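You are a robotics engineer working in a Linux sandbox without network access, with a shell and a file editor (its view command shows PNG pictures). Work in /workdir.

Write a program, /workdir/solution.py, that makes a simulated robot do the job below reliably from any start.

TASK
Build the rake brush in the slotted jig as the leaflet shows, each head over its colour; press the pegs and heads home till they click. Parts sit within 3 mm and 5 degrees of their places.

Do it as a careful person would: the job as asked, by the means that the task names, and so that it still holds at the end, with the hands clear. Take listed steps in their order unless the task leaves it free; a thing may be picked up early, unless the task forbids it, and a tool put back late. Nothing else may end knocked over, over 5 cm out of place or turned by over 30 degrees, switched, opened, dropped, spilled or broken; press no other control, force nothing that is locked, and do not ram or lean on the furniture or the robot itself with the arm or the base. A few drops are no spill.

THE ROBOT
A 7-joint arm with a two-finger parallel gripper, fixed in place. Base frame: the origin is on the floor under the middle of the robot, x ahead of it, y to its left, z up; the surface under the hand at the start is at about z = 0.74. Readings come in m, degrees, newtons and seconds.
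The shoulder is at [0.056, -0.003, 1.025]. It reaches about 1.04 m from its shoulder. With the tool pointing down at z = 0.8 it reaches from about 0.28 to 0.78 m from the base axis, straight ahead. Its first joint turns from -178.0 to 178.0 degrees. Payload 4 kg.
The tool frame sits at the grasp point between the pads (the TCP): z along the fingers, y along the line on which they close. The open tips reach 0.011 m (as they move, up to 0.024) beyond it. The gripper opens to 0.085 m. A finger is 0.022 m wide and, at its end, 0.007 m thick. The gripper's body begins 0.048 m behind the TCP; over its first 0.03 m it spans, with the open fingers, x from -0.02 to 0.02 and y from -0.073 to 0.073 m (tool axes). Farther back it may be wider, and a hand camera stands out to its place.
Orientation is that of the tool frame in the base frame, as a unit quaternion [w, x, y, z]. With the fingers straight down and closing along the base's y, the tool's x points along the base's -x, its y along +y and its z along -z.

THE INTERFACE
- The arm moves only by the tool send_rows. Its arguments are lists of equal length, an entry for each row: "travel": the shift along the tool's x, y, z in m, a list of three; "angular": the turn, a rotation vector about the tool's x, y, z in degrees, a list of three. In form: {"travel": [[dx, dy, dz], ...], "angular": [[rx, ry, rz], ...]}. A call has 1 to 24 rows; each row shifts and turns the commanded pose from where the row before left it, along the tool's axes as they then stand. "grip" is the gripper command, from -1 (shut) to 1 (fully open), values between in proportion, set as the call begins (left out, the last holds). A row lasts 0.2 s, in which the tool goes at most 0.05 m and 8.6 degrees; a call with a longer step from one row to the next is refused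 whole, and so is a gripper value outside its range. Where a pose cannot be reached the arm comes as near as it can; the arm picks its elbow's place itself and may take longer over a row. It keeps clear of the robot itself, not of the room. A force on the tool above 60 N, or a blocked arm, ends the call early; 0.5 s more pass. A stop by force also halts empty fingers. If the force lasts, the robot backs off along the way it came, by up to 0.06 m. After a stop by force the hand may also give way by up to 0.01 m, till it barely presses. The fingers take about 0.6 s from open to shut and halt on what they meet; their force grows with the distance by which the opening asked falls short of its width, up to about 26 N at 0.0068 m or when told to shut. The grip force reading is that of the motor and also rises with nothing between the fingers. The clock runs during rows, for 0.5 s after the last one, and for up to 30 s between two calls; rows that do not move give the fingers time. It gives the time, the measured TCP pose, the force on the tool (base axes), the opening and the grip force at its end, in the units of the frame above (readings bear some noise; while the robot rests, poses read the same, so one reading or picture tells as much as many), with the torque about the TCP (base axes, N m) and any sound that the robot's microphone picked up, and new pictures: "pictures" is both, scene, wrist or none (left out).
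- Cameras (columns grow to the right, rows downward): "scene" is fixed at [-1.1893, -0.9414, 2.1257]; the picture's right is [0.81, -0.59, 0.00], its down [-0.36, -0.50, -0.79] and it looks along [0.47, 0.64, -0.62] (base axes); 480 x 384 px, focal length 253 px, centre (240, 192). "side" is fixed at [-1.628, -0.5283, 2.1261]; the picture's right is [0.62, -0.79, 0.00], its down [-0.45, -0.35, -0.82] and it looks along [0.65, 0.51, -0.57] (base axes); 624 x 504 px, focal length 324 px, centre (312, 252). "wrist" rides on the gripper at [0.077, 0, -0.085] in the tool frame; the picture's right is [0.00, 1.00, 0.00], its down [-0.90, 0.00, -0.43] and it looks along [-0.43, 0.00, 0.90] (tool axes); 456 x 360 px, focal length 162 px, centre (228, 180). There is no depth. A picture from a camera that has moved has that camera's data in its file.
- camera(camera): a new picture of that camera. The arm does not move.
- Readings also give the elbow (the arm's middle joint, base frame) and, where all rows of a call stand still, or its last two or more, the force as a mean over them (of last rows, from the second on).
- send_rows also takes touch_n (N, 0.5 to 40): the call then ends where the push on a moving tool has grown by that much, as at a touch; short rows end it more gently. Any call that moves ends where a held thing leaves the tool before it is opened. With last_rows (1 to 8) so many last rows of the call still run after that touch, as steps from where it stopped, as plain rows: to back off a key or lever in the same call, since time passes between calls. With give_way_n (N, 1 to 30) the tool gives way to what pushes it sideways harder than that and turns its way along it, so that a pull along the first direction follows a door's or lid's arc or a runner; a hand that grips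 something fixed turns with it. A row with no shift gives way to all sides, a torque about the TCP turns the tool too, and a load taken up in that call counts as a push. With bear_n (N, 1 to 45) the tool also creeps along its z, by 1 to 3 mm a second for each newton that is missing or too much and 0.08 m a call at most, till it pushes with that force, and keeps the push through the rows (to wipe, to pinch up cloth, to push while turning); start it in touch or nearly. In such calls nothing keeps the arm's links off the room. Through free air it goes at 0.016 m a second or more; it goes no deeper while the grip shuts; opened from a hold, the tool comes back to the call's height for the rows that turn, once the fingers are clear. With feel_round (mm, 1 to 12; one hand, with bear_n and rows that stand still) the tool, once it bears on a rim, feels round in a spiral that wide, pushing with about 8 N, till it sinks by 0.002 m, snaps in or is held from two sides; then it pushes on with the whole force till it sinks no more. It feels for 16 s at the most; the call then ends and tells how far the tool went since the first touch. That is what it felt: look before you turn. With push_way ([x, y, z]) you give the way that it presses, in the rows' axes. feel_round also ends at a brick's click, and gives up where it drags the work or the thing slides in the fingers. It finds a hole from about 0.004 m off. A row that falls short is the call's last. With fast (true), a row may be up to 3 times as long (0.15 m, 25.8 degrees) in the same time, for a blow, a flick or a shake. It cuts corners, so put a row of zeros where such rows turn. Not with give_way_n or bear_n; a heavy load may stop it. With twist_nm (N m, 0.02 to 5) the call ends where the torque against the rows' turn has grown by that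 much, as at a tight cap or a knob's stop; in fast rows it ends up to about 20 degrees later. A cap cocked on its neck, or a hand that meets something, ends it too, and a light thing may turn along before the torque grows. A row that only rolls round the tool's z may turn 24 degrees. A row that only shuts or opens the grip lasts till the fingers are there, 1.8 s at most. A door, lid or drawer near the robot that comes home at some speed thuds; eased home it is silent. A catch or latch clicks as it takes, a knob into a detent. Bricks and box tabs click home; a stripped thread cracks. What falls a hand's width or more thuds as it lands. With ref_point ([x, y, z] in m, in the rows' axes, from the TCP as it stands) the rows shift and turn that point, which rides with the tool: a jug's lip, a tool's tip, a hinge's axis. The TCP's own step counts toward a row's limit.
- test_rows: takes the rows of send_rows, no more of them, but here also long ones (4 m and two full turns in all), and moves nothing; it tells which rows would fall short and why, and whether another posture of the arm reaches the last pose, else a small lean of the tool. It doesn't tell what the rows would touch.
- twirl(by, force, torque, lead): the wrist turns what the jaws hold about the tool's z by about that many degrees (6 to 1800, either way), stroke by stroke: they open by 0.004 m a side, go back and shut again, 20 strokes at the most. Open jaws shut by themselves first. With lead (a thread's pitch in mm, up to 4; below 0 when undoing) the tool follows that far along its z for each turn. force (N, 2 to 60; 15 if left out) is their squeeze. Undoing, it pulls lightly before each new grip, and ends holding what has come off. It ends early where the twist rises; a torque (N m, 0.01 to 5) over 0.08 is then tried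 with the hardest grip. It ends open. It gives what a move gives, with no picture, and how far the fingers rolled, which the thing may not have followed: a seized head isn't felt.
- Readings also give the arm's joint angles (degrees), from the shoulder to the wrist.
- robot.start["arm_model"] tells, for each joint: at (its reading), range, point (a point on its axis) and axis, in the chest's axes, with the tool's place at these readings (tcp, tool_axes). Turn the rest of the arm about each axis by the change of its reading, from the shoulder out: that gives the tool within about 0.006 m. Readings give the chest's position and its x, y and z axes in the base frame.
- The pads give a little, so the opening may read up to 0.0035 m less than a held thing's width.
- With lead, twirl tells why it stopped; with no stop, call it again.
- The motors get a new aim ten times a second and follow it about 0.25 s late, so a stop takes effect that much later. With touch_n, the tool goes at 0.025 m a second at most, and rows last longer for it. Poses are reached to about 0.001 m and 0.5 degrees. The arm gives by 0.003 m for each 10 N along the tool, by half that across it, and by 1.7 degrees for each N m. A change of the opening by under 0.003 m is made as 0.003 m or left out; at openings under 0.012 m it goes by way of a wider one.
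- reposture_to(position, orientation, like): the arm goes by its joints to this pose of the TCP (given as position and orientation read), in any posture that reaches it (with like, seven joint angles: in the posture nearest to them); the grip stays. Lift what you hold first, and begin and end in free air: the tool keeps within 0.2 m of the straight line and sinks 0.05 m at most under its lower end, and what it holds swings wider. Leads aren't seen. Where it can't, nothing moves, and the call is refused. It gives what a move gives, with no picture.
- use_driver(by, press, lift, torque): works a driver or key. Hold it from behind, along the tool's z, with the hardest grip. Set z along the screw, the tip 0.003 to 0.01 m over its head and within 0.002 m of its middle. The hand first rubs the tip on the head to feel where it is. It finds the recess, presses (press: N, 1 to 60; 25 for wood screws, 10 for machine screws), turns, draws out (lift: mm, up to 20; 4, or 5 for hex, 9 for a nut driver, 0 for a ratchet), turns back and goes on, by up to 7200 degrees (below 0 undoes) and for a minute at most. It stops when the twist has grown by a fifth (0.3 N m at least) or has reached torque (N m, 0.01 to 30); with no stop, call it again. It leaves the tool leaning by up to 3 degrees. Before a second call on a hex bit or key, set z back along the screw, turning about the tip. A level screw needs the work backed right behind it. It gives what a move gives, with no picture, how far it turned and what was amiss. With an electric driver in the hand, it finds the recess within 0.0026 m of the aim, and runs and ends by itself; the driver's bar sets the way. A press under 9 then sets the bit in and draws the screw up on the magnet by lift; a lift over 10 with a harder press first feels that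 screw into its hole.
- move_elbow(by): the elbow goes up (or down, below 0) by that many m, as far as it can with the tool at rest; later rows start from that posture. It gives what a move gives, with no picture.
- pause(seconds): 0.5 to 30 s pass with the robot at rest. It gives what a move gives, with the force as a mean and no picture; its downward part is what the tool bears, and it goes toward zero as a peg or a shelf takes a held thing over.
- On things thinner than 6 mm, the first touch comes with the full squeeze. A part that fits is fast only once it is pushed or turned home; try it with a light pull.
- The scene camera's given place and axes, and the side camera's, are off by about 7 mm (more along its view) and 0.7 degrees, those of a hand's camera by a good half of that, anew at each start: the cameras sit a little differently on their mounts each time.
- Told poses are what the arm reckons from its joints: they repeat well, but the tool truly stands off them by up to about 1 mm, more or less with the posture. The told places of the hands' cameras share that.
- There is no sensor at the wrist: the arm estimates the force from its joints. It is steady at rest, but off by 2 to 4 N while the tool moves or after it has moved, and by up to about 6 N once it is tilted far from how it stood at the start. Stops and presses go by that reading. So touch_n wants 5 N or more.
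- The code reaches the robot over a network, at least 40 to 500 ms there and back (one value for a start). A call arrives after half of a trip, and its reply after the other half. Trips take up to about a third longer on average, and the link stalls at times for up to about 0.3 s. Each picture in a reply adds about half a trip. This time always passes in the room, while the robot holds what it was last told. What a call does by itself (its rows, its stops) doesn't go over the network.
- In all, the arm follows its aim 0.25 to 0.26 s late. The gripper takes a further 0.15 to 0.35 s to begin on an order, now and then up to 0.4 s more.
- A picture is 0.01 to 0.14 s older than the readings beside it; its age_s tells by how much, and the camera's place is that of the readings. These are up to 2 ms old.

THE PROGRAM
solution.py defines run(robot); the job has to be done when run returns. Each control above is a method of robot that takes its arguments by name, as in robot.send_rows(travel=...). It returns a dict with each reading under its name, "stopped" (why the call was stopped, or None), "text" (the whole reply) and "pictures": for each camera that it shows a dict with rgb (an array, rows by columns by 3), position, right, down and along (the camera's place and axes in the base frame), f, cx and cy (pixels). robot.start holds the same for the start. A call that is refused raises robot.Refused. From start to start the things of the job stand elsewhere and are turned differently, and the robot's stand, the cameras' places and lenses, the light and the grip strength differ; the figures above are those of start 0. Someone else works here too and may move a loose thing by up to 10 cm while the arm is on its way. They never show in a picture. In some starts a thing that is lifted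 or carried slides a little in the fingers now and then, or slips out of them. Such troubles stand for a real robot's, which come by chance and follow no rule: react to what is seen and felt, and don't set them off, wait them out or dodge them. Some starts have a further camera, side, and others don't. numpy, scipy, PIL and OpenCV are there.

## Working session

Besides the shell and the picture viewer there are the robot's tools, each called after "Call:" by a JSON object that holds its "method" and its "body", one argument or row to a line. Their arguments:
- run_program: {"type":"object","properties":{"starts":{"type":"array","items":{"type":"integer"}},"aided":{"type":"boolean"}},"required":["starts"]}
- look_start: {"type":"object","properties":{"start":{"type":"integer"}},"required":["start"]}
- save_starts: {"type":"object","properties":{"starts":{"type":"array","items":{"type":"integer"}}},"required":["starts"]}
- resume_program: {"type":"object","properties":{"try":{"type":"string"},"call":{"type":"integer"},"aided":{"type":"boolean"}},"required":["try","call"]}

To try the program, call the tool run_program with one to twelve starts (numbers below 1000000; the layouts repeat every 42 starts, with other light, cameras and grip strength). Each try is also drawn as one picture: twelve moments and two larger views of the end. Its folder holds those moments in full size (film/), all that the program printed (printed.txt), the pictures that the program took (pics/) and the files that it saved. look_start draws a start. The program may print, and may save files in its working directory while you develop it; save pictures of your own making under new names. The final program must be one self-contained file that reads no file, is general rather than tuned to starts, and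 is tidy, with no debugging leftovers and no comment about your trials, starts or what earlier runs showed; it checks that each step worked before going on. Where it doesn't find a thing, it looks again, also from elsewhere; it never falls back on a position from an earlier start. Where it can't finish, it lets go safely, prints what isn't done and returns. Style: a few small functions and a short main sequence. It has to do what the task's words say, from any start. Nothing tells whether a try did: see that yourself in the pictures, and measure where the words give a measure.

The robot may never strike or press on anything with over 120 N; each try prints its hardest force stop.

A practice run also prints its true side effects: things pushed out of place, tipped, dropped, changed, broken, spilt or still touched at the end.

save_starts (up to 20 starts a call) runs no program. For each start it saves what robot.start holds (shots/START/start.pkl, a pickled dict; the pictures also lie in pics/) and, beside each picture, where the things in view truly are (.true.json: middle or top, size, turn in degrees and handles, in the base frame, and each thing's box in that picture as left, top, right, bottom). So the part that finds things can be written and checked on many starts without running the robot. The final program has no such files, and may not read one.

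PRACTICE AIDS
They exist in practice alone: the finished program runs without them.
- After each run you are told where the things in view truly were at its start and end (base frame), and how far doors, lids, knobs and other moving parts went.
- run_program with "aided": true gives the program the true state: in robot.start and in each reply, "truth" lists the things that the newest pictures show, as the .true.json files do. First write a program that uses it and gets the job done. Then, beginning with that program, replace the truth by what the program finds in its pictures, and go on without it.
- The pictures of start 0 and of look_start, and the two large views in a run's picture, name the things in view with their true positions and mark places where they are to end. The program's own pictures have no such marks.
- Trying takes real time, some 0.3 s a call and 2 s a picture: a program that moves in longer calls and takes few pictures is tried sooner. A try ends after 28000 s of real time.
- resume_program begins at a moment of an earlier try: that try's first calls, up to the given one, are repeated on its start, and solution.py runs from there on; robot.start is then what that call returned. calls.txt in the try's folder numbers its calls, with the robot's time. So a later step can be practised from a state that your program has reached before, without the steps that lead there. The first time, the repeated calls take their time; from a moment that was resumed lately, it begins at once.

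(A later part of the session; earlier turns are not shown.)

```bash
cd /workdir/dev && cat src/10_base.py src/20_models.py src/30_arm.py
```

```text
"""Builds the rake brush in its jig: stock, five canes, yoke, two pegs, five heads.

Lengths are in metres. Once the bench is found, everything is reckoned in the bench frame: origin on
the mat under the jig's slot, x away from the robot, y to its left, z up. A part's own frame has its
origin in the middle of its lower end and its z pointing up, as it stands in the finished brush.
"""
from collections import namedtuple
from itertools import islice

import cv2
import numpy as np
from numpy.linalg import inv, norm
from scipy.optimize import linear_sum_assignment
from scipy.spatial.transform import Rotation

X, Y, Z = np.eye(3)
DOWN = np.diag([-1.0, 1.0, -1.0])
RANDOM = np.random.default_rng(1)


class Trouble(Exception):
    """A step didn't work."""


# ---------------------------------------------------------------- poses and solids

def unit(v):
    return v / (norm(v, axis=-1, keepdims=True) + 1e-12)


def turn(axis, degrees):
    return Rotation.from_rotvec(np.multiply.outer(np.radians(degrees), unit(axis))).as_matrix()


def pose(R=np.eye(3), p=(0, 0, 0)):
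    T = np.zeros(np.broadcast_shapes(np.shape(R)[:-2], np.shape(p)[:-1]) + (4, 4))
    T[..., :3, :3], T[..., :3, 3], T[..., 3, 3] = R, p, 1
    return T


def nudged(x):
    """The pose of a shift x[:3] and a rotation vector x[3:6]."""
    return pose(Rotation.from_rotvec(x[3:6]).as_matrix(), x[:3])


def shifted(T, by):
    return pose(T[..., :3, :3], T[..., :3, 3] + by)


def raised(T, by):
    return shifted(T, np.multiply.outer(by, Z))


def apply(T, points):
    return np.asarray(points) @ T[:3, :3].T + T[:3, 3]


def angle_between(a, b):
    return np.degrees(np.arccos(np.clip(np.sum(unit(a) * unit(b), -1), -1, 1)))


def grid(*axes):
    return np.stack(np.meshgrid(*axes, indexing="ij"), -1)


Solid = namedtuple("Solid", "stuff pose half round")


def box(stuff, centre, half, R=np.eye(3)):
    return Solid(stuff, pose(R, centre), np.array(half), False)


def rod(stuff, low, high, radius, x=0.0, y=0.0):
    return Solid(stuff, pose(p=(x, y, (low + high) / 2)), np.array([radius, radius, (high - low) / 2]), True)


def corners(solid):
    return apply(solid.pose, grid(*[(-h, h) for h in solid.half]).reshape(-1, 3))


def placed(T, solids):
    return [s._replace(pose=T @ s.pose) for s in solids]


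def distance(points, solid):
    local = np.abs((points - solid.pose[:3, 3]) @ solid.pose[:3, :3])
    if solid.round:
        local[..., 0] = np.hypot(local[..., 0], local[..., 1])
        local[..., 1] = -1
    beyond = local - solid.half
    return norm(np.maximum(beyond, 0), axis=-1) + np.minimum(beyond.max(-1), 0)


def hit(origin, rays, solid):
    """After how many of their lengths the rays meet the solid (infinite if they miss it)."""
    o, d = (origin - solid.pose[:3, 3]) @ solid.pose[:3, :3], rays @ solid.pose[:3, :3] + 1e-12
    middle, half = -o / d, solid.half / np.abs(d)
    if solid.round:
        flat = np.sum(d[..., :2] ** 2, -1, keepdims=True)
        middle[..., :2] = -np.sum(o[..., :2] * d[..., :2], -1, keepdims=True) / flat
        square = middle[..., :1] ** 2 - (np.sum(o[..., :2] ** 2, -1, keepdims=True) - solid.half[0] ** 2) / flat
        half[..., :2] = np.sqrt(np.maximum(square, 0))
    near, far = (middle - half).max(-1), (middle + half).min(-1)
    return np.where((near < far) & (far > 0), near, np.inf)


def balls_in(solids):
    """Balls (x, y, z, radius) that about fill these solids."""
    balls = []
    for s in solids:
        r = s.half.min()
        centres = grid(*[np.linspace(r - h, h - r, 1 + int(np.ceil(1.4 * (h - r) / r))) for h in s.half])
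        balls += [(*c, r) for c in apply(s.pose, centres.reshape(-1, 3))]
    return np.array(balls).reshape(-1, 4)


def clearance(poses, balls, solids, enough=0.02):
    """For each pose, the least gap between the balls carried by it and the solids."""
    points = balls[:, :3] @ poses[:, :3, :3].transpose(0, 2, 1) + poses[:, None, :3, 3]
    gaps = np.full(points.shape[:2], enough)
    pad = balls[:, 3:] + enough
    low, high = points.min(0, initial=9) - pad, points.max(0, initial=-9) + pad
    for s in solids:
        extent = np.abs(s.pose[:3, :3]) @ s.half
        near = np.all((low < s.pose[:3, 3] + extent) & (high > s.pose[:3, 3] - extent), 1)
        if near.any():
            gaps[:, near] = np.minimum(gaps[:, near], distance(points[:, near], s) - balls[near, 3])
    return gaps.min(1)


# ---------------------------------------------------------------- the bench, the parts and the hand

TABLE_HEIGHT = 0.74
MAT = box("mat", (0.1, 0, -0.1), (0.32, 1.2, 0.1))
JIG = box("walnut", (0, 0, 0.023), (0.037, 0.058, 0.023))
LABEL = box("other", (-0.037, 0, 0.024), (0.0003, 0.058, 0.019))
CANE_RACK = box("beech", (0.045, 0.19, 0.009), (0.04, 0.1, 0.009))
PIN_RACK = box("beech", (0.03, -0.19, 0.006), (0.025, 0.1, 0.006))
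PINS = [rod("beech", 0.01, 0.022, 0.005, 0.03, -0.19 + 0.04 * i) for i in range(-2, 3)]
TAPES = [box("tape", (0.02, y, 0), (0.24, 0.009, 0.0006)) for y in (0.32, -0.32)]
OTHER_BAYS = [box("other", (-0.11, -0.57, 0.035), (0.021, 0.2, 0.037)),
              box("other", (-0.005, -0.585, 0.035), (0.035, 0.2, 0.037)),
              box("other", (-0.11, 0.57, 0.012), (0.025, 0.203, 0.013)),
              box("other", (-0.01, 0.6, 0.04), (0.03, 0.187, 0.04))]
LEAFLET = [box("other", (0.092, 0, 0.125), (0.022, 0.214, 0.154), turn(Y, 30)),
           box("other", (0.125, 0, 0.05), (0.07, 0.214, 0.05))]
OTHER_LEAFLETS = placed(pose(p=(0.118, 0.6, 0)), LEAFLET) + placed(pose(p=(0.118, -0.615, 0)), LEAFLET)
FIXED = [MAT, JIG, LABEL, CANE_RACK, PIN_RACK] + PINS + TAPES + OTHER_BAYS + OTHER_LEAFLETS

CANE_HOLES = [(0.067, 0.19 + 0.041 * i, 0.005) for i in range(-2, 3)]
COLOURS = ["flax", "pine", "rush", "heather", "hemp"]
ROW, PEG_PLACE = 0.022 * np.arange(-2, 3), 0.066

# width: between the pads; grippable: the stretch that they may take, best at "balance"; home: the height of the
# lower end in the finished brush; entry: its height where it meets its place; release: where the fingers let go.
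Kind = namedtuple("Kind", "name length width grippable balance home entry release solids")
STOCK = Kind("stock", 0.112, 0.026, (0.002, 0.062), 0.08, 0.006, 0.046, 0.026,
             [box("beech", (0, 0, 0.05), (0.011, 0.013, 0.05)), box("beech", (0, 0, 0.101), (0.011, 0.076, 0.011))]
             + [box("beech", (0, 0.038 * s, 0.0855), (0.011, 0.034, 0.01), turn(X, 21.5 * s)) for s in (1, -1)])
CANE = Kind("cane", 0.066, 0.012, (0.024, 0.065), 0.055, 0.102, 0.118, 0.102,
            [rod("cane", 0, 0.066, 0.006), rod("cane", 0.016, 0.021, 0.008)])
YOKE = Kind("yoke", 0.01, 0.022, (-0.075, 0.075), 0, 0.123, 0.168, 0.123,
            [box("cherry", (0, 0, 0.005), (0.011, 0.076, 0.005))])
PEG = Kind("peg", 0.041, 0.013, (0.027, 0.041), 0.034, 0.106, 0.133, 0.113,
           [rod("peg", 0, 0.027, 0.003), rod("peg", 0.027, 0.041, 0.0065)])
HEADS = [Kind(f"{colour} head", 0.068, 0.018, (0.004, 0.066), 0.03, 0.153, 0.168, 0.153,
              [rod("twine", 0, 0.014, 0.0093), rod(colour, 0.014, 0.068, 0.0093)]) for colour in COLOURS]

ARM_LENGTH, HAND_LENGTH, FULL_OPENING = 0.735, 0.31, 0.085
CAMERA_MOUNT = pose(turn(Y, -25.5) @ turn(Z, 90), (0.077, 0, -0.0845))


def tip_reach(opening):
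    """How far the finger tips stand beyond the TCP; they swing forward as they close."""
    return np.sqrt(0.0575 ** 2 - (opening / 2 - 0.0057) ** 2) - 0.033


def finger_solids(opening):
    y, z = opening / 2, tip_reach(opening)
    solids = []
    for s in (1, -1):
        solids += [box("hand", (0, s * (y + 0.0036), z - 0.0188), (0.011, 0.0036, 0.0188)),
                   box("hand", (0, s * (y + 0.0095), z - 0.027), (0.008, 0.0045, 0.015)),
                   box("hand", (0, s * (y + 0.013), z - 0.057), (0.018, 0.011, 0.017)),
                   box("hand", (0, s * (y + 0.026), z - 0.056), (0.0135, 0.012, 0.012))]
    return solids


def hand_balls(opening):
    """Balls for the fingers, the gripper's body, the camera and the wrist, in the tool frame."""
    y, z = opening / 2, tip_reach(opening)
    tips = [(a, s * (y + b), z - 0.001, 0.001) for a in np.linspace(-0.01, 0.01, 5) for b in (0.001, 0.006)
            for s in (1, -1)]
    body = [(0, b, -0.066, 0.021) for b in np.linspace(-0.053, 0.053, 7)]
    body += [(0, 0, c, 0.042) for c in (-0.1, -0.125)] + [(0, 0, c, 0.049) for c in np.arange(-0.31, -0.14, 0.027)]
    block = [(a, b, c, 0.011) for a in (-0.038, -0.052) for b in (-0.014, 0, 0.014) for c in (-0.089, -0.105, -0.121)]
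    cameras = [(0.083, 0, -0.098, 0.024), (0.055, 0, -0.112, 0.016)]
    cameras += [(0.058, b, -0.155, 0.022) for b in np.linspace(-0.032, 0.032, 5)]
    return np.vstack([balls_in(finger_solids(opening)), tips, body, block, cameras])
# ---------------------------------------------------------------- the arm

class Kinematics:
    """Forward and inverse kinematics, for many postures at once."""

    def __init__(self, start, base):
        model = start["arm_model"]
        chest = base @ pose(np.array(start["chest axes"]).T, start["chest position"])
        self.base = base
        self.at = np.radians(model["at"])
        self.low, self.high = np.radians(model["range"]).T
        self.points = apply(chest, model["point"])
        self.axes = unit(np.array(model["axis"]) @ chest[:3, :3].T)
        self.tool = chest @ pose(Rotation.from_matrix(np.array(model["tool_axes"]).T).as_matrix(), model["tcp"])

    def forward(self, q):
        """The tool's poses, and a point on each joint's axis with that axis."""
        R, p = np.tile(np.eye(3), (len(q), 1, 1)), np.zeros((len(q), 3))
        points, axes = [], []
        for point, axis, angle in zip(self.points, self.axes, (q - self.at).T):
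            points.append(R @ point + p)
            axes.append(R @ axis)
            R = R @ Rotation.from_rotvec(angle[:, None] * axis).as_matrix()
            p = points[-1] - R @ point
        return pose(R, p) @ self.tool, np.stack(points, 1), np.stack(axes, 1)

    def solve(self, goals, q, rounds=30, upright=0.1):
        """Postures for the goals from the first guesses q, and which of them arrive."""
        low, high = self.low + np.radians(6), self.high - np.radians(6)
        q = np.clip(q, low, high)
        for i in range(rounds):
            T, points, axes = self.forward(q)
            twist = Rotation.from_matrix(goals[..., :3, :3] @ T[:, :3, :3].transpose(0, 2, 1)).as_rotvec()
            error = np.hstack([goals[..., :3, 3] - T[:, :3, 3], 0.3 * twist])
            J = np.concatenate([np.cross(axes, T[:, None, :3, 3] - points), 0.3 * axes], 2)
            ease = -0.15 * ((2 * q - low - high) / (high - low)) ** 7
            ease[:, 2] -= upright * q[:, 2]
            ease *= i < rounds - 8
            rest = error - np.einsum("nj,njk->nk", ease, J)
            step = ease + (J @ np.linalg.solve(J.transpose(0, 2, 1) @ J + 2e-4 * np.eye(6), rest[..., None]))[..., 0]
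            q = np.clip(q + step / np.maximum(1, np.abs(step).max(1, keepdims=True) / 0.4), low, high)
        return q, norm(error, axis=1) < 0.001

    def strain(self, q):
        """Grows as a posture nears a joint's limit, a stretched elbow or a straight wrist."""
        room = np.degrees(np.minimum(q - self.low, self.high - q))
        room[:, 3] = np.minimum(room[:, 3], np.degrees(q[:, 3]) - 15)
        straight = np.exp(-(np.degrees(q[:, 5]) / 18) ** 2)
        return 3 * np.exp(-np.maximum(room, 0) / 8).sum(1) + straight + 0.5 * q[:, 2] ** 2 + 0.1 * q[:, 4] ** 2

    def stretch(self, goals):
        """A quick guess at the strain of reaching far out; infinite for goals out of reach."""
        spare = ARM_LENGTH - norm(goals[:, :3, 3] - HAND_LENGTH * goals[:, :3, 2] - self.points[1], axis=1)
        return np.where(spare > 0.01, 3 * np.exp(-np.abs(spare) / 0.015), np.inf)

    def postures(self, goals, near):
        """For each goal the easiest posture, with its cost (infinite if there is none)."""
        wrist = apply(inv(self.base), goals[:, :3, 3] - HAND_LENGTH * goals[:, :3, 2])
        seeds = np.radians([(0, 35, 0, 85, j5, j6, j7) for j5, j6 in ((0, 60), (100, 60), (-100, 60), (0, -50))
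                            for j7 in (-110, 0, 110)])
        near = np.broadcast_to(near, (len(goals), 7))[:, None]
        q = np.concatenate([np.tile(seeds, (len(goals), 1, 1)), near], 1)
        q[:, :-1, 0] = np.arctan2(wrist[:, 1:2], wrist[:, :1] - 0.06)
        each = q.shape[1]
        q, arrives = self.solve(np.repeat(goals, each, 0), q.reshape(-1, 7))
        way = np.abs(q - np.repeat(near[:, 0], each, 0)).max(1)
        cost = np.where(arrives & (np.abs(q[:, 2]) < 1.6), self.strain(q) + 0.25 * way, np.inf).reshape(-1, each)
        best = cost.argmin(1) + each * np.arange(len(goals))
        return q[best], cost.min(1)

    def gaps(self, q, balls, solids):
        """For each posture, the least gap that the hand with its load, and the forearm, keep."""
        T, points, _ = self.forward(q)
        forearm = pose(p=np.linspace(points[:, 3], points[:, 5], 8).reshape(-1, 3))
        return np.minimum(clearance(T, balls, solids),
                          clearance(forearm, np.array([[0, 0, 0, 0.05]]), solids).reshape(8, -1).min(0))


class Arm:
    """The robot, with its readings and moves given in the bench frame."""

    def __init__(self, robot):
        self.robot, self.reading = robot, robot.start
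        self.load, self.clicks = [], 0
        self.rebase(np.eye(4))

    def rebase(self, bench):
        self.base = inv(bench)
        self.kinematics = Kinematics(self.robot.start, self.base)
        self.note({**self.reading, "heard": None})
        self.aim = self.tool

    def note(self, reading):
        w, x, y, z = reading["orientation"]
        self.reading, self.opening = reading, reading["width"]
        self.tool = self.base @ pose(Rotation.from_quat([x, y, z, w]).as_matrix(), reading["position"])
        self.q = np.radians(reading["joint angles"])
        self.clicks += "snap" in str(reading.get("heard"))
        return reading

    def balls(self):
        return np.vstack([hand_balls(self.opening), balls_in(self.load)])

    def rest(self, rows, **options):
        return self.note(self.robot.send_rows(travel=[[0, 0, 0]] * rows, angular=[[0, 0, 0]] * rows, **options))

    def grip(self, opening):
        return self.rest(1, grip=float(np.clip(2 * opening / FULL_OPENING - 1, -1, 1)))

    def line(self, goal, step=0.02, **options):
        """Moves the tool straight to the goal. Rows start from the commanded pose, kept in self.aim."""
        shift = goal[:3, 3] - self.aim[:3, 3]
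        twist = Rotation.from_matrix(self.aim[:3, :3].T @ goal[:3, :3]).as_rotvec()
        count = int(np.clip(np.ceil(max(norm(shift) / step, np.degrees(norm(twist)) / 5)), 1, 24))
        axes = self.aim[:3, :3] @ Rotation.from_rotvec(np.outer(np.arange(count) / count, twist)).as_matrix()
        reading = self.note(self.robot.send_rows(travel=(shift @ axes / count).tolist(),
                                                 angular=[(np.degrees(twist) / count).tolist()] * count, **options))
        left = unit(shift) @ (goal[:3, 3] - self.tool[:3, 3]) if reading["stopped"] else 0
        self.aim = shifted(goal, -left * unit(shift))
        return reading

    def lower(self, goal, force=7):
        """Goes gently down to the goal, or to a touch; gives the height that is left."""
        self.line(goal, touch_n=force)
        return self.tool[2, 3] - goal[2, 3]

    def bear(self, force, rows=6, **options):
        """Pushes straight down with this force, following what gives way."""
        before = self.tool[:3, 3]
        reading = self.rest(rows, bear_n=force, push_way=(-self.aim[2, :3]).tolist(), **options)
        self.aim = shifted(self.aim, self.tool[:3, 3] - before)
        return reading

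    def route(self, q, lift):
        """Postures on the way to q that keep the tool over the straight line, lifted by so much."""
        count = int(np.ceil(np.abs(q - self.q).max() / np.radians(60)))
        share = np.linspace(0, 1, count + 1)[:, None]
        vias = self.q + share * (q - self.q)
        tools = self.kinematics.forward(vias)[0]
        tools[:, :3, 3] = tools[0, :3, 3] + share * (tools[-1, :3, 3] - tools[0, :3, 3]) + lift * Z
        pulled, arrives = self.kinematics.solve(tools, vias, rounds=16, upright=0)
        vias[:, 1] -= np.sign(vias[:, 1]) * lift / 0.6
        vias[arrives] = pulled[arrives]
        return np.vstack([vias if lift else vias[1:-1], q])

    def travel(self, goal, posture, solids):
        """Goes through free air to the goal, in about this posture and no higher than it has to."""
        q = self.kinematics.solve(goal[None], posture[None], upright=0.02)[0][0]
        balls, ends = self.balls(), np.array([self.tool[:3, 3], goal[:3, 3]])
        at_ends = self.kinematics.gaps(np.array([self.q, q]), balls, solids)
        for lift in (0, 0.03, 0.06, 0.1, 0.15, 0.22, 0.3):
            route = self.route(q, lift)
            path = np.linspace(np.vstack([self.q, route[:-1]]), route, 14)[1:].reshape(-1, 7)
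            away = norm(self.kinematics.forward(path)[0][:, None, :3, 3] - ends, axis=2)
            needed = np.min(np.minimum(at_ends - 0.001, at_ends / 3) + 0.05 * np.maximum(away - 0.04, 0), 1)
            if np.all(self.kinematics.gaps(path, balls, solids) >= np.minimum(needed, 0.015)):
                break
        else:
            raise Trouble("no free way for the arm")
        for via in route:
            self.swing(via)

    def swing(self, q, splits=3):
        """Turns the joints to the posture q; a swing that is refused is tried in two halves."""
        aim = self.kinematics.forward(q[None])[0][0]
        tool = inv(self.base) @ aim
        x, y, z, w = Rotation.from_matrix(tool[:3, :3]).as_quat()
        try:
            self.note(self.robot.reposture_to(position=tool[:3, 3].tolist(), orientation=[w, x, y, z],
                                              like=np.degrees(q).tolist()))
        except self.robot.Refused as refusal:
            if not splits:
                raise Trouble(f"the arm refused a move: {refusal}")
            self.swing((self.q + q) / 2, splits - 1)
            return self.swing(q, splits - 1)
        self.aim = self.tool if self.reading["stopped"] else aim
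        if self.reading["stopped"]:
            raise Trouble(f"the arm was stopped: {self.reading['stopped']}")
```

```bash
cd /workdir/dev && cat src/40_bench.py src/45_parts.py
```

```text
# ---------------------------------------------------------------- pictures, and the bench in them

class Picture:
    """A picture of the hand camera."""

    def __init__(self, shot, opening):
        axes = np.array([shot["right"], shot["down"], shot["along"]]).T
        self.told = self.camera = pose(Rotation.from_matrix(axes).as_matrix(), shot["position"])
        self.focal, self.centre = shot["f"], np.array([shot["cx"], shot["cy"]]) - 0.5
        self.rgb = cv2.GaussianBlur(shot["rgb"].astype("f4"), (0, 0), 0.6)
        self.opening = opening
        self.open_view = self.past_the_hand()

    def project(self, points, camera=None):
        local = apply(inv(self.camera if camera is None else camera), points)
        return self.focal * local[..., :2] / np.maximum(local[..., 2:], 1e-3) + self.centre

    def past_the_hand(self):
        """1 where neither the hand nor the picture's rim is in the way."""
        mask = np.zeros(self.rgb.shape[:2], "u1")
        mask[3:-3, 3:-3] = 1
        y, z = self.opening / 2, tip_reach(self.opening)
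        links = [box("hand", (0, s * (y + 0.028), z - 0.075), (0.016, 0.016, 0.03)) for s in (1, -1)]
        for s in finger_solids(self.opening) + links + [box("hand", (0, 0, -0.075), (0.03, 0.07, 0.012))]:
            pixels = np.clip(self.project(corners(s._replace(half=s.half + 0.003)), CAMERA_MOUNT), -3000, 3000)
            cv2.fillConvexPoly(mask, cv2.convexHull(pixels.round().astype("i4")), 0)
        return mask.astype("f4")


def sample(image, pixels):
    """The image's values at these places, 0 outside it."""
    places = np.clip(pixels, -9, 9999).reshape(len(pixels), -1, 2).astype("f4")
    values = cv2.remap(image, places[..., 0], places[..., 1], cv2.INTER_LINEAR)
    return values.reshape(pixels.shape[:-1] + image.shape[2:])


def correlate(image, template):
    """Correlation with the template's middle laid on each pixel."""
    return cv2.filter2D(image.astype("f4"), -1, template.astype("f4"), borderType=cv2.BORDER_CONSTANT)


def guess_bench(pictures, table_height):
    """Matches the warm colours of racks, tapes and floor; gives the match's worth and the bench's pose."""
    step = 0.006
    ground = grid(np.arange(-0.3, 1.3, step), np.arange(-1.2, 1.2, step), [table_height + 0.01])[:, :, 0]
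    warmth, count = 0, 0
    for picture in pictures:
        red, _, blue = np.moveaxis(picture.rgb + 5, 2, 0)
        pixels = picture.project(ground, picture.told)
        warmth += sample((red - blue) / (red + blue) * picture.open_view, pixels)
        count += sample(picture.open_view, pixels)
    seen = count > 0.9
    warmth = warmth * seen / np.maximum(count, 0.9)
    around = grid(*[np.arange(-70, 71) * step] * 2, [0])[:, :, 0]
    best = (-1, None)
    for yaw in range(-90, 91, 3):
        spots = around @ turn(Z, yaw)
        window = (np.abs(spots[..., 0] + 0.07) < 0.18) & (np.abs(spots[..., 1]) < 0.36)
        warm = np.any([distance(spots, s) < 1e-6 for s in [CANE_RACK, PIN_RACK] + TAPES], 0) | (spots[..., 0] < -0.22)
        warm = (warm + 0.5 * (distance(spots, JIG) < 1e-6)) * window
        n, a, b = correlate(seen, window) + 1, correlate(warmth, window), correlate(seen, warm)
        spread = (np.maximum(correlate(warmth ** 2, window) - a * a / n, 1)
                  * np.maximum(correlate(seen, warm ** 2) - b * b / n, 1))
        match = (correlate(warmth, warm) - a * b / n) * np.sqrt(n / window.sum() / spread)
        if match.max() > best[0]:
            best = (match.max(), pose(turn(Z, yaw), ground.reshape(-1, 3)[match.argmax()] - 0.01 * Z))
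    return best


def outline(chain, count):
    """Points along a chain of corners, each paired with one a little farther on."""
    start, way = np.array(chain)[:-1, None], np.diff(chain, axis=0)[:, None]
    points = start + way * np.linspace(0.08, 0.92, count)[:, None]
    return np.stack([points, points + 1e-4 * unit(way)], 2).reshape(-1, 2, 3)


def top_outline(solid, count):
    """The top's rim, run round with the inside on the left."""
    signs = np.array([(-1, -1, 1), (1, -1, 1), (1, 1, 1), (-1, 1, 1), (-1, -1, 1)])
    return outline(apply(solid.pose, signs * solid.half), count)


def nearest_edges(picture, pairs, polarity, reach):
    """Looks across each outline point for an edge (polarity 1: brighter on the left; 0: either way)."""
    along = unit(pairs[:, 1] - pairs[:, 0])
    across = along[:, ::-1] * (1, -1)
    offsets = np.arange(-reach - 1, reach + 1.01, 0.25)
    line = pairs[:, :1] + offsets[:, None] * across[:, None]
    profile = np.mean([sample(picture.rgb, line + k * along[:, None]) for k in (-0.7, 0, 0.7)], 0)
    change, offsets = profile[:, 4:] - profile[:, :-4], offsets[2:-2]
    slope = norm(change, axis=2) * (change[..., 0] * polarity[:, None] >= 0)
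    slope = cv2.GaussianBlur(slope, (7, 1), 1.5)
    peak = (slope[:, 1:-1] >= slope[:, 2:]) & (slope[:, 1:-1] >= slope[:, :-2])
    i = np.argmax(peak * (slope * np.exp(-0.5 * (offsets / reach) ** 2))[:, 1:-1], 1) + 1
    a, b, c = (slope[np.arange(len(i)), i + k] for k in (-1, 0, 1))
    offset = offsets[i] + 0.25 * np.clip(0.5 * (a - c) / np.minimum(a - 2 * b + c, -1e-6), -1, 1)
    return pairs[:, 0] + offset[:, None] * across, across, (b > 4) & peak.any(1)


def fit_edges(pictures, project, polarity, spread, reaches, always=0):
    """Fits values x, expected within their spread, so that the outline project(x) lies on edges.

    The last points, as many as "always", count even where the hand is. Gives x and the share that fits.
    """
    x = np.zeros(len(spread))
    for reach in reaches:
        found, weights = [], []
        for picture, pairs in zip(pictures, project(x)):
            found.append(nearest_edges(picture, pairs, polarity, reach))
            weights.append(1.0 * (sample(picture.open_view, pairs[:, 0]) > 0.99))
            weights[-1][len(pairs) - always:] = 0.1
        places, across, sharp = (np.concatenate(f) for f in zip(*found))
        weights = np.concatenate(weights)

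        def misses(values):
            return np.sum((np.concatenate(project(values))[:, 0] - places) * across, 1)

        miss = misses(x)
        J = np.stack([(misses(x + 1e-5 * e) - miss) / 1e-5 for e in np.eye(len(x))], 1)
        step = np.zeros(len(x))
        for scale in max(0.3, reach / 4) * np.array([2] * 3 + [1] * 7):
            w = 2 * weights * sharp / (1 + ((miss + J @ step) / scale) ** 2) ** 2
            step = -np.linalg.solve(J.T @ (w[:, None] * J) + np.diag(spread ** -2.0), J.T @ (w * miss) + x / spread ** 2)
        x = x + step
    return x, np.sum(weights * sharp * (np.abs(miss + J @ step) < 0.7)) / max(weights.sum(), 1)


def calibrate(pictures, bench, eye):
    """Refines the bench's pose and the camera's true seat on its mount from edges of bench and pads."""
    slot = box("walnut", (0, 0, 0.023), (0.0114, 0.0135, 0.023))
    shapes = [(top_outline(JIG, 10), 0), (top_outline(slot, 4), -1), (top_outline(CANE_RACK, 12), 1),
              (top_outline(PIN_RACK, 12), 1)]
    shapes += [(top_outline(tape, 12).reshape(4, 12, 2, 3)[::2].reshape(-1, 2, 3), 1) for tape in TAPES]
    points = np.vstack([s for s, _ in shapes])
    y, z = FULL_OPENING / 2, tip_reach(FULL_OPENING)
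    pads = np.vstack([outline([(0.011, a, z - 0.008), (0.011, a, z - 0.0376), (0.011, b, z - 0.0376),
                               (0.011, b, z - 0.008)], 5)
                      for a, b in ((y + 0.0015, y + 0.0069), (-y - 0.0069, -y - 0.0015))])
    polarity = np.concatenate([[sign] * len(s) for s, sign in shapes] + [[1] * len(pads)])

    def project(x):
        world, seat = apply(bench @ nudged(x[:6]), points), eye @ nudged(x[6:])
        return [np.vstack([p.project(world, p.told @ seat), p.project(pads, CAMERA_MOUNT @ seat)]) for p in pictures]

    spread = np.array([0.02, 0.02, 0.003, 1e-5, 1e-5, 0.05, 0.006, 0.006, 0.012, 0.01, 0.01, 0.01])
    x, share = fit_edges(pictures, project, polarity, spread, (8, 6, 4, 3, 2, 1.5, 1.5), len(pads))
    return bench @ nudged(x[:6]), eye @ nudged(x[6:]), share


def find_leaflet(pictures):
    """The pose of the leaflet's foot, from the clean steps of colour across its lower and side edges."""
    card = outline([(0.05, 0.21, 0.092)] + [(0, y, 0.005) for y in np.linspace(0.21, -0.21, 5)] + [(0.05, -0.21, 0.092)], 8)
    inward = np.cross(turn(Y, -60) @ Z, unit(card[:, 1] - card[:, 0]))
    yaw, x, y = grid(np.arange(-6, 7, 1.5), np.arange(0.09, 0.15, 0.003), np.arange(-0.12, 0.12, 0.004)).reshape(-1, 3).T
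    guesses = pose(turn(Z, yaw), np.c_[x, y, 0 * x])
    lines = [(card[:, 0] + depth * inward) @ guesses[:, :3, :3].transpose(0, 2, 1) + guesses[:, None, :3, 3]
             for depth in (0.008, 0.004, -0.004, -0.008)]
    contrast = 0
    for picture in pictures:
        shade = np.where(picture.open_view[..., None], np.log(picture.rgb + 10), np.nan)
        steps = norm(np.diff([sample(shade, picture.project(line)) for line in lines], axis=0), axis=-1)
        contrast += np.nansum(np.clip(steps[1] - steps[0] - steps[2], 0, 0.3), 1)
    return guesses[contrast.argmax()]

# ---------------------------------------------------------------- finding the parts

# Log brightness, warmth and greenness relative to the mat; spreads of brightness, along and across the hue.
STUFFS = {
    "mat": (-0.05, 0.005, 0, 0.16, 0.022, 0.01), "tape": (0.38, 0.33, 0.09, 0.1, 0.08, 0.022),
    "walnut": (-0.25, 0.44, -0.01, 0.35, 0.1, 0.022), "beech": (0.2, 0.47, 0.07, 0.22, 0.08, 0.016),
    "cherry": (-0.15, 0.66, 0, 0.4, 0.14, 0.025), "cane": (-0.3, 0.62, 0.17, 0.28, 0.15, 0.035),
    "peg": (-0.42, 0.35, -0.01, 0.24, 0.11, 0.016), "twine": (-0.28, 0.55, 0.12, 0.3, 0.14, 0.022),
    "flax": (-0.14, 0.8, 0.255, 0.27, 0.24, 0.026), "pine": (-0.4, 1.0, -0.05, 0.26, 0.27, 0.05),
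    "rush": (-0.58, 0.17, 0.32, 0.28, 0.13, 0.032), "heather": (-0.87, 0.14, -0.02, 0.32, 0.07, 0.016),
    "hemp": (0.2, 0.115, 0.025, 0.27, 0.045, 0.01)}
STUFF_NUMBER = {name: i for i, name in enumerate([*STUFFS, "other"])}
TO_SHADES = np.array([[1 / 3, 1, -0.5], [1 / 3, 0, 1], [1 / 3, -1, -0.5]], "f4")


def blur(image, sigma):
    return cv2.GaussianBlur(image.astype("f4"), (0, 0), sigma)


def likelihood(shade, stuff):
    light, warm, green, *spread = STUFFS[stuff]
    a, b = unit(np.array([warm, green]))
    off = (shade - np.float32([light, warm, green])) @ np.float32(np.array([[1, 0, 0], [0, a, -b], [0, b, a]]) / spread)
    fall = 1 / (1 + np.einsum("...i,...i", off, off) / 7)
    return fall ** 5 / np.float32(np.prod(spread))


class View:
    """A picture, or a cut from it, in colours relative to the mat's."""

    def __init__(self, camera, focal, centre, shade, open_view):
        self.camera, self.focal, self.centre, self.shade, self.open_view = camera, focal, centre, shade, open_view
        pixels = grid(*map(range, open_view.shape))[..., ::-1]
        self.rays = np.float32(np.dstack([(pixels - centre) / focal, np.ones(open_view.shape)]) @ camera[:3, :3].T)
        self.empty = np.full(open_view.shape, 9, "f4"), np.full(open_view.shape, STUFF_NUMBER["other"], "u1")

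    project = Picture.project

    def render(self, solids, onto=None):
        """For each pixel, the depth at which it meets these solids and the number of the stuff there."""
        depth, stuff = (layer.copy() for layer in onto or self.empty)
        for solid in solids:
            seen_at = self.project(corners(solid))
            (u0, v0), (u1, v1) = np.clip([seen_at.min(0), seen_at.max(0) + 2], 0, 9999).astype(int)
            window = np.s_[v0:v1, u0:u1]
            if depth[window].size:
                met = hit(self.camera[:3, 3], self.rays[window], solid)
                stuff[window][met < depth[window]] = STUFF_NUMBER[solid.stuff]
                depth[window] = np.minimum(depth[window], met)
        return depth, stuff

    def cut(self, point, size, pixels=128):
        """The square round a point, about that many metres wide."""
        zoom = pixels / size * apply(inv(self.camera), point)[2] / self.focal
        shift = pixels / 2 - zoom * self.project(point)
        warp = np.c_[zoom * np.eye(2), shift]
        return View(self.camera, zoom * self.focal, zoom * self.centre + shift,
                    *(cv2.warpAffine(image, warp, (pixels, pixels)) for image in (self.shade, self.open_view)))

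    def evidence(self, kind, behind):
        """For each stuff of a kind, how far each pixel speaks for it (1) or against it (-1)."""
        if not hasattr(self, "likely"):
            self.likely = {stuff: likelihood(self.shade, stuff) for stuff in STUFFS}
        near = {stuff: cv2.dilate(np.uint8(behind == i), np.ones((5, 5))) for stuff, i in STUFF_NUMBER.items()}
        expected = sum(near[stuff] * self.likely[stuff] for stuff in STUFFS) + 0.5
        anything = sum(self.likely.values())
        usable = (self.open_view > 0.99) & (behind != STUFF_NUMBER["other"])
        own = {s.stuff for s in kind.solids}
        expected += sum(3 * likelihood(4 * self.shade, stuff) for stuff in own)  # rims, half mixed with the mat
        mine = sum(self.likely[stuff] for stuff in own)
        foreign = 0.15 * (anything - mine)
        return {stuff: usable * (self.likely[stuff] - expected - 0.5 * foreign) / (mine + expected + foreign)
                for stuff in own}


def view_of(picture, fixed):
    view = View(picture.camera, picture.focal, picture.centre, np.log(picture.rgb + 8) @ TO_SHADES, picture.open_view)
    view.fixed = view.render(fixed)
    small, mat = view.shade[::4, ::4], ((view.fixed[1] == STUFF_NUMBER["mat"]) & (view.open_view > 0))[::4, ::4]
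    level = np.median(small[mat], 0) if mat.any() else small.mean((0, 1))
    for _ in range(3):
        weight = (mat * np.exp(-np.sum(((small - level) / (0.4, 0.12, 0.06)) ** 2, -1)))[..., None] + 1e-9
        mean = np.sum(weight * small, (0, 1)) / weight.sum()
        level = (blur(weight * small, 8) + 1e-3 * mean) / (blur(weight, 8)[..., None] + 1e-3)
    view.shade = view.shade - cv2.resize(np.float32(level), view.shade.shape[1::-1])
    glare = (picture.rgb.max(-1) > 235) & (view.shade[..., 0] > 0.1) & (view.shade[..., 1] < 0.1)
    view.shade[glare, 1:] = STUFFS["hemp"][1:3]
    return view


def middle_of(kind, where):
    return apply(where, kind.length / 2 * Z)


def lying(kind, x=0.0, y=0.0, yaw=0.0):
    """The pose of a part that lies flat on the mat with its middle at (x, y)."""
    R = np.eye(3) if kind is YOKE else turn(Y, 90)
    height = -min(corners(s)[:, 2].min() for s in placed(pose(R), kind.solids))
    return pose(turn(Z, yaw), (x, y, height)) @ pose(R, -kind.length / 2 * R[:, 2] * (1, 1, 0))


def likely_places(kind, views, others, count, near=None):
    """The flat poses that match best in a map of the mat, drawn from all the views."""
    step, flat = 0.002, lying(kind)
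    height = middle_of(kind, flat)[2]
    ground = grid(np.arange(-0.27, 0.3, step), np.arange(-0.46, 0.46, step), [height])[:, :, 0]
    if near is not None:
        ground = grid(*[np.arange(-0.11, 0.11, step)] * 2, [height])[:, :, 0] + near * (1, 1, 0)
    maps, total = {s.stuff: 0 for s in kind.solids}, 10
    for view in views:
        depth, behind = view.render(others, view.fixed)
        pixels, sight = view.project(ground), ground - view.camera[:3, 3]
        weight = (sample(view.open_view * (behind != STUFF_NUMBER["other"]), pixels) * sight[..., 2] ** 6 / np.sum(sight ** 2, -1) ** 5
                  * (sample(depth, pixels) > sight @ view.camera[:3, 2] - 0.012))
        total += weight
        for stuff, evidence in view.evidence(kind, behind).items():
            maps[stuff] += weight * sample(evidence, pixels)
    around, yaws = grid(*[np.arange(-45, 46) * step] * 2, [height])[:, :, 0], np.arange(0, 360, 10)
    match = np.zeros((len(yaws),) + ground.shape[:2], "f4")
    for layer, yaw in zip(match, yaws):
        for stuff in maps:
            shape = np.any([distance(around, s) < 0 for s in placed(lying(kind, yaw=yaw), kind.solids) if s.stuff == stuff], 0)
            layer += correlate(maps[stuff] / total, shape)
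    places = []
    for _ in range(count):
        k, i, j = np.unravel_index(match.argmax(), match.shape)
        places.append(lying(kind, *ground[i, j, :2], yaws[k]))
        match[np.cos(np.radians(yaws - yaws[k])) > 0.7, max(i - 8, 0):i + 9, max(j - 8, 0):j + 9] = -1e9
    return places


def align(kind, where, cuts, freedom):
    """Shifts and turns a pose till the part's outline fits in the cuts; gives it with the fit's worth."""
    middle, stiffness = pose(p=middle_of(kind, where)), np.array(freedom) ** -2.0
    x = np.zeros(6)
    for sigma in (5, 4, 3, 2, 2, 1.5, 1.2, 1.2):
        H, g, votes = np.diag(stiffness), -stiffness * x, {s.stuff: [] for s in kind.solids}
        solids = placed(middle @ nudged(x) @ inv(middle) @ where, kind.solids)
        for cut, ground, evidence in cuts:
            depth, stuff = cut.render(solids)
            inside, shown = depth < 9, (depth < ground + 0.004) | (depth == 9)
            depth = blur(depth * inside, sigma) / (blur(inside, sigma) + 1e-6)
            for name, speaks in evidence.items():
                mask, sure = stuff == STUFF_NUMBER[name], np.abs(speaks) * shown
                votes[name] += [speaks[mask & (sure > 0)]]
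                dv, du = np.gradient(blur(mask, sigma))
                rim = np.hypot(du, dv) > 0.03 / sigma
                slope = np.c_[du[rim], dv[rim]] @ cut.camera[:3, :2].T
                slope -= np.sum(slope * cut.rays[rim], 1, keepdims=True) * cut.camera[:3, 2]
                slope *= -cut.focal / np.maximum(depth[rim, None], 0.02)
                lever = cut.camera[:3, 3] + cut.rays[rim] * depth[rim, None] - middle[:3, 3] - x[:3]
                J = np.c_[slope, np.cross(lever, slope)]
                H += J.T @ (J * blur(sure, sigma)[rim, None])
                g += J.T @ blur(sure * ((speaks > 0) * 1.0 - mask), sigma)[rim]
        x = x + np.linalg.solve(H, g)
    worth = np.mean([sum(map(np.sum, v)) / (sum(map(len, v)) + 100) for v in votes.values()])
    return middle @ nudged(x) @ inv(middle) @ where, worth


def cuts_round(kind, where, views, known):
    """For the nearest views: a cut round the part, the depth of what is known there, and the evidence."""
    middle, cuts = middle_of(kind, where), []
    size = 2 * max(norm(corners(s) - middle, axis=1).max() for s in placed(where, kind.solids)) + 0.035
    for view in sorted(views, key=lambda v: norm(v.camera[:3, 3] - middle)):
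        ahead = apply(inv(view.camera), middle)[2] > 0.04
        if len(cuts) < 5 and ahead and sample(view.open_view, view.project(middle[None]))[0]:
            cut = view.cut(middle, size)
            ground, behind = cut.render(known)
            cuts.append((cut, ground, cut.evidence(kind, behind)))
    return cuts


def fit_lying(kind, guess, views, known):
    """A part lies flat unless it fits clearly better, or only finds room, when propped up on something."""
    cuts = cuts_round(kind, guess, views, known)
    flat, worth = align(kind, guess, cuts, (0.05, 0.05, 1e-6, 1e-5, 1e-5, 0.5))
    free, free_worth = align(kind, flat, cuts, (0.05, 0.05, 0.003, 0.03, 0.03, 0.5))
    gaps = clearance(np.array([flat, free]), balls_in(kind.solids), known)
    higher = middle_of(kind, free)[2] - middle_of(kind, flat)[2]
    if higher > 0.002 and (free_worth > worth + 0.08 or gaps[0] < -0.003):
        return free, free_worth + 30 * min(gaps[1] + 0.005, 0)
    return flat, worth + 30 * min(gaps[0] + 0.005, 0)


def find(kind, views, fixed, others, near=None):
    """The pose of the best match for this kind among the views, and its worth."""
    fits = []
    for place in likely_places(kind, views, others, 3, near):
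        fits.append(fit_lying(kind, place, views, fixed + others))
        if fits[-1][1] > 0.45:
            break
    return max(fits, key=lambda fit: fit[1])
```

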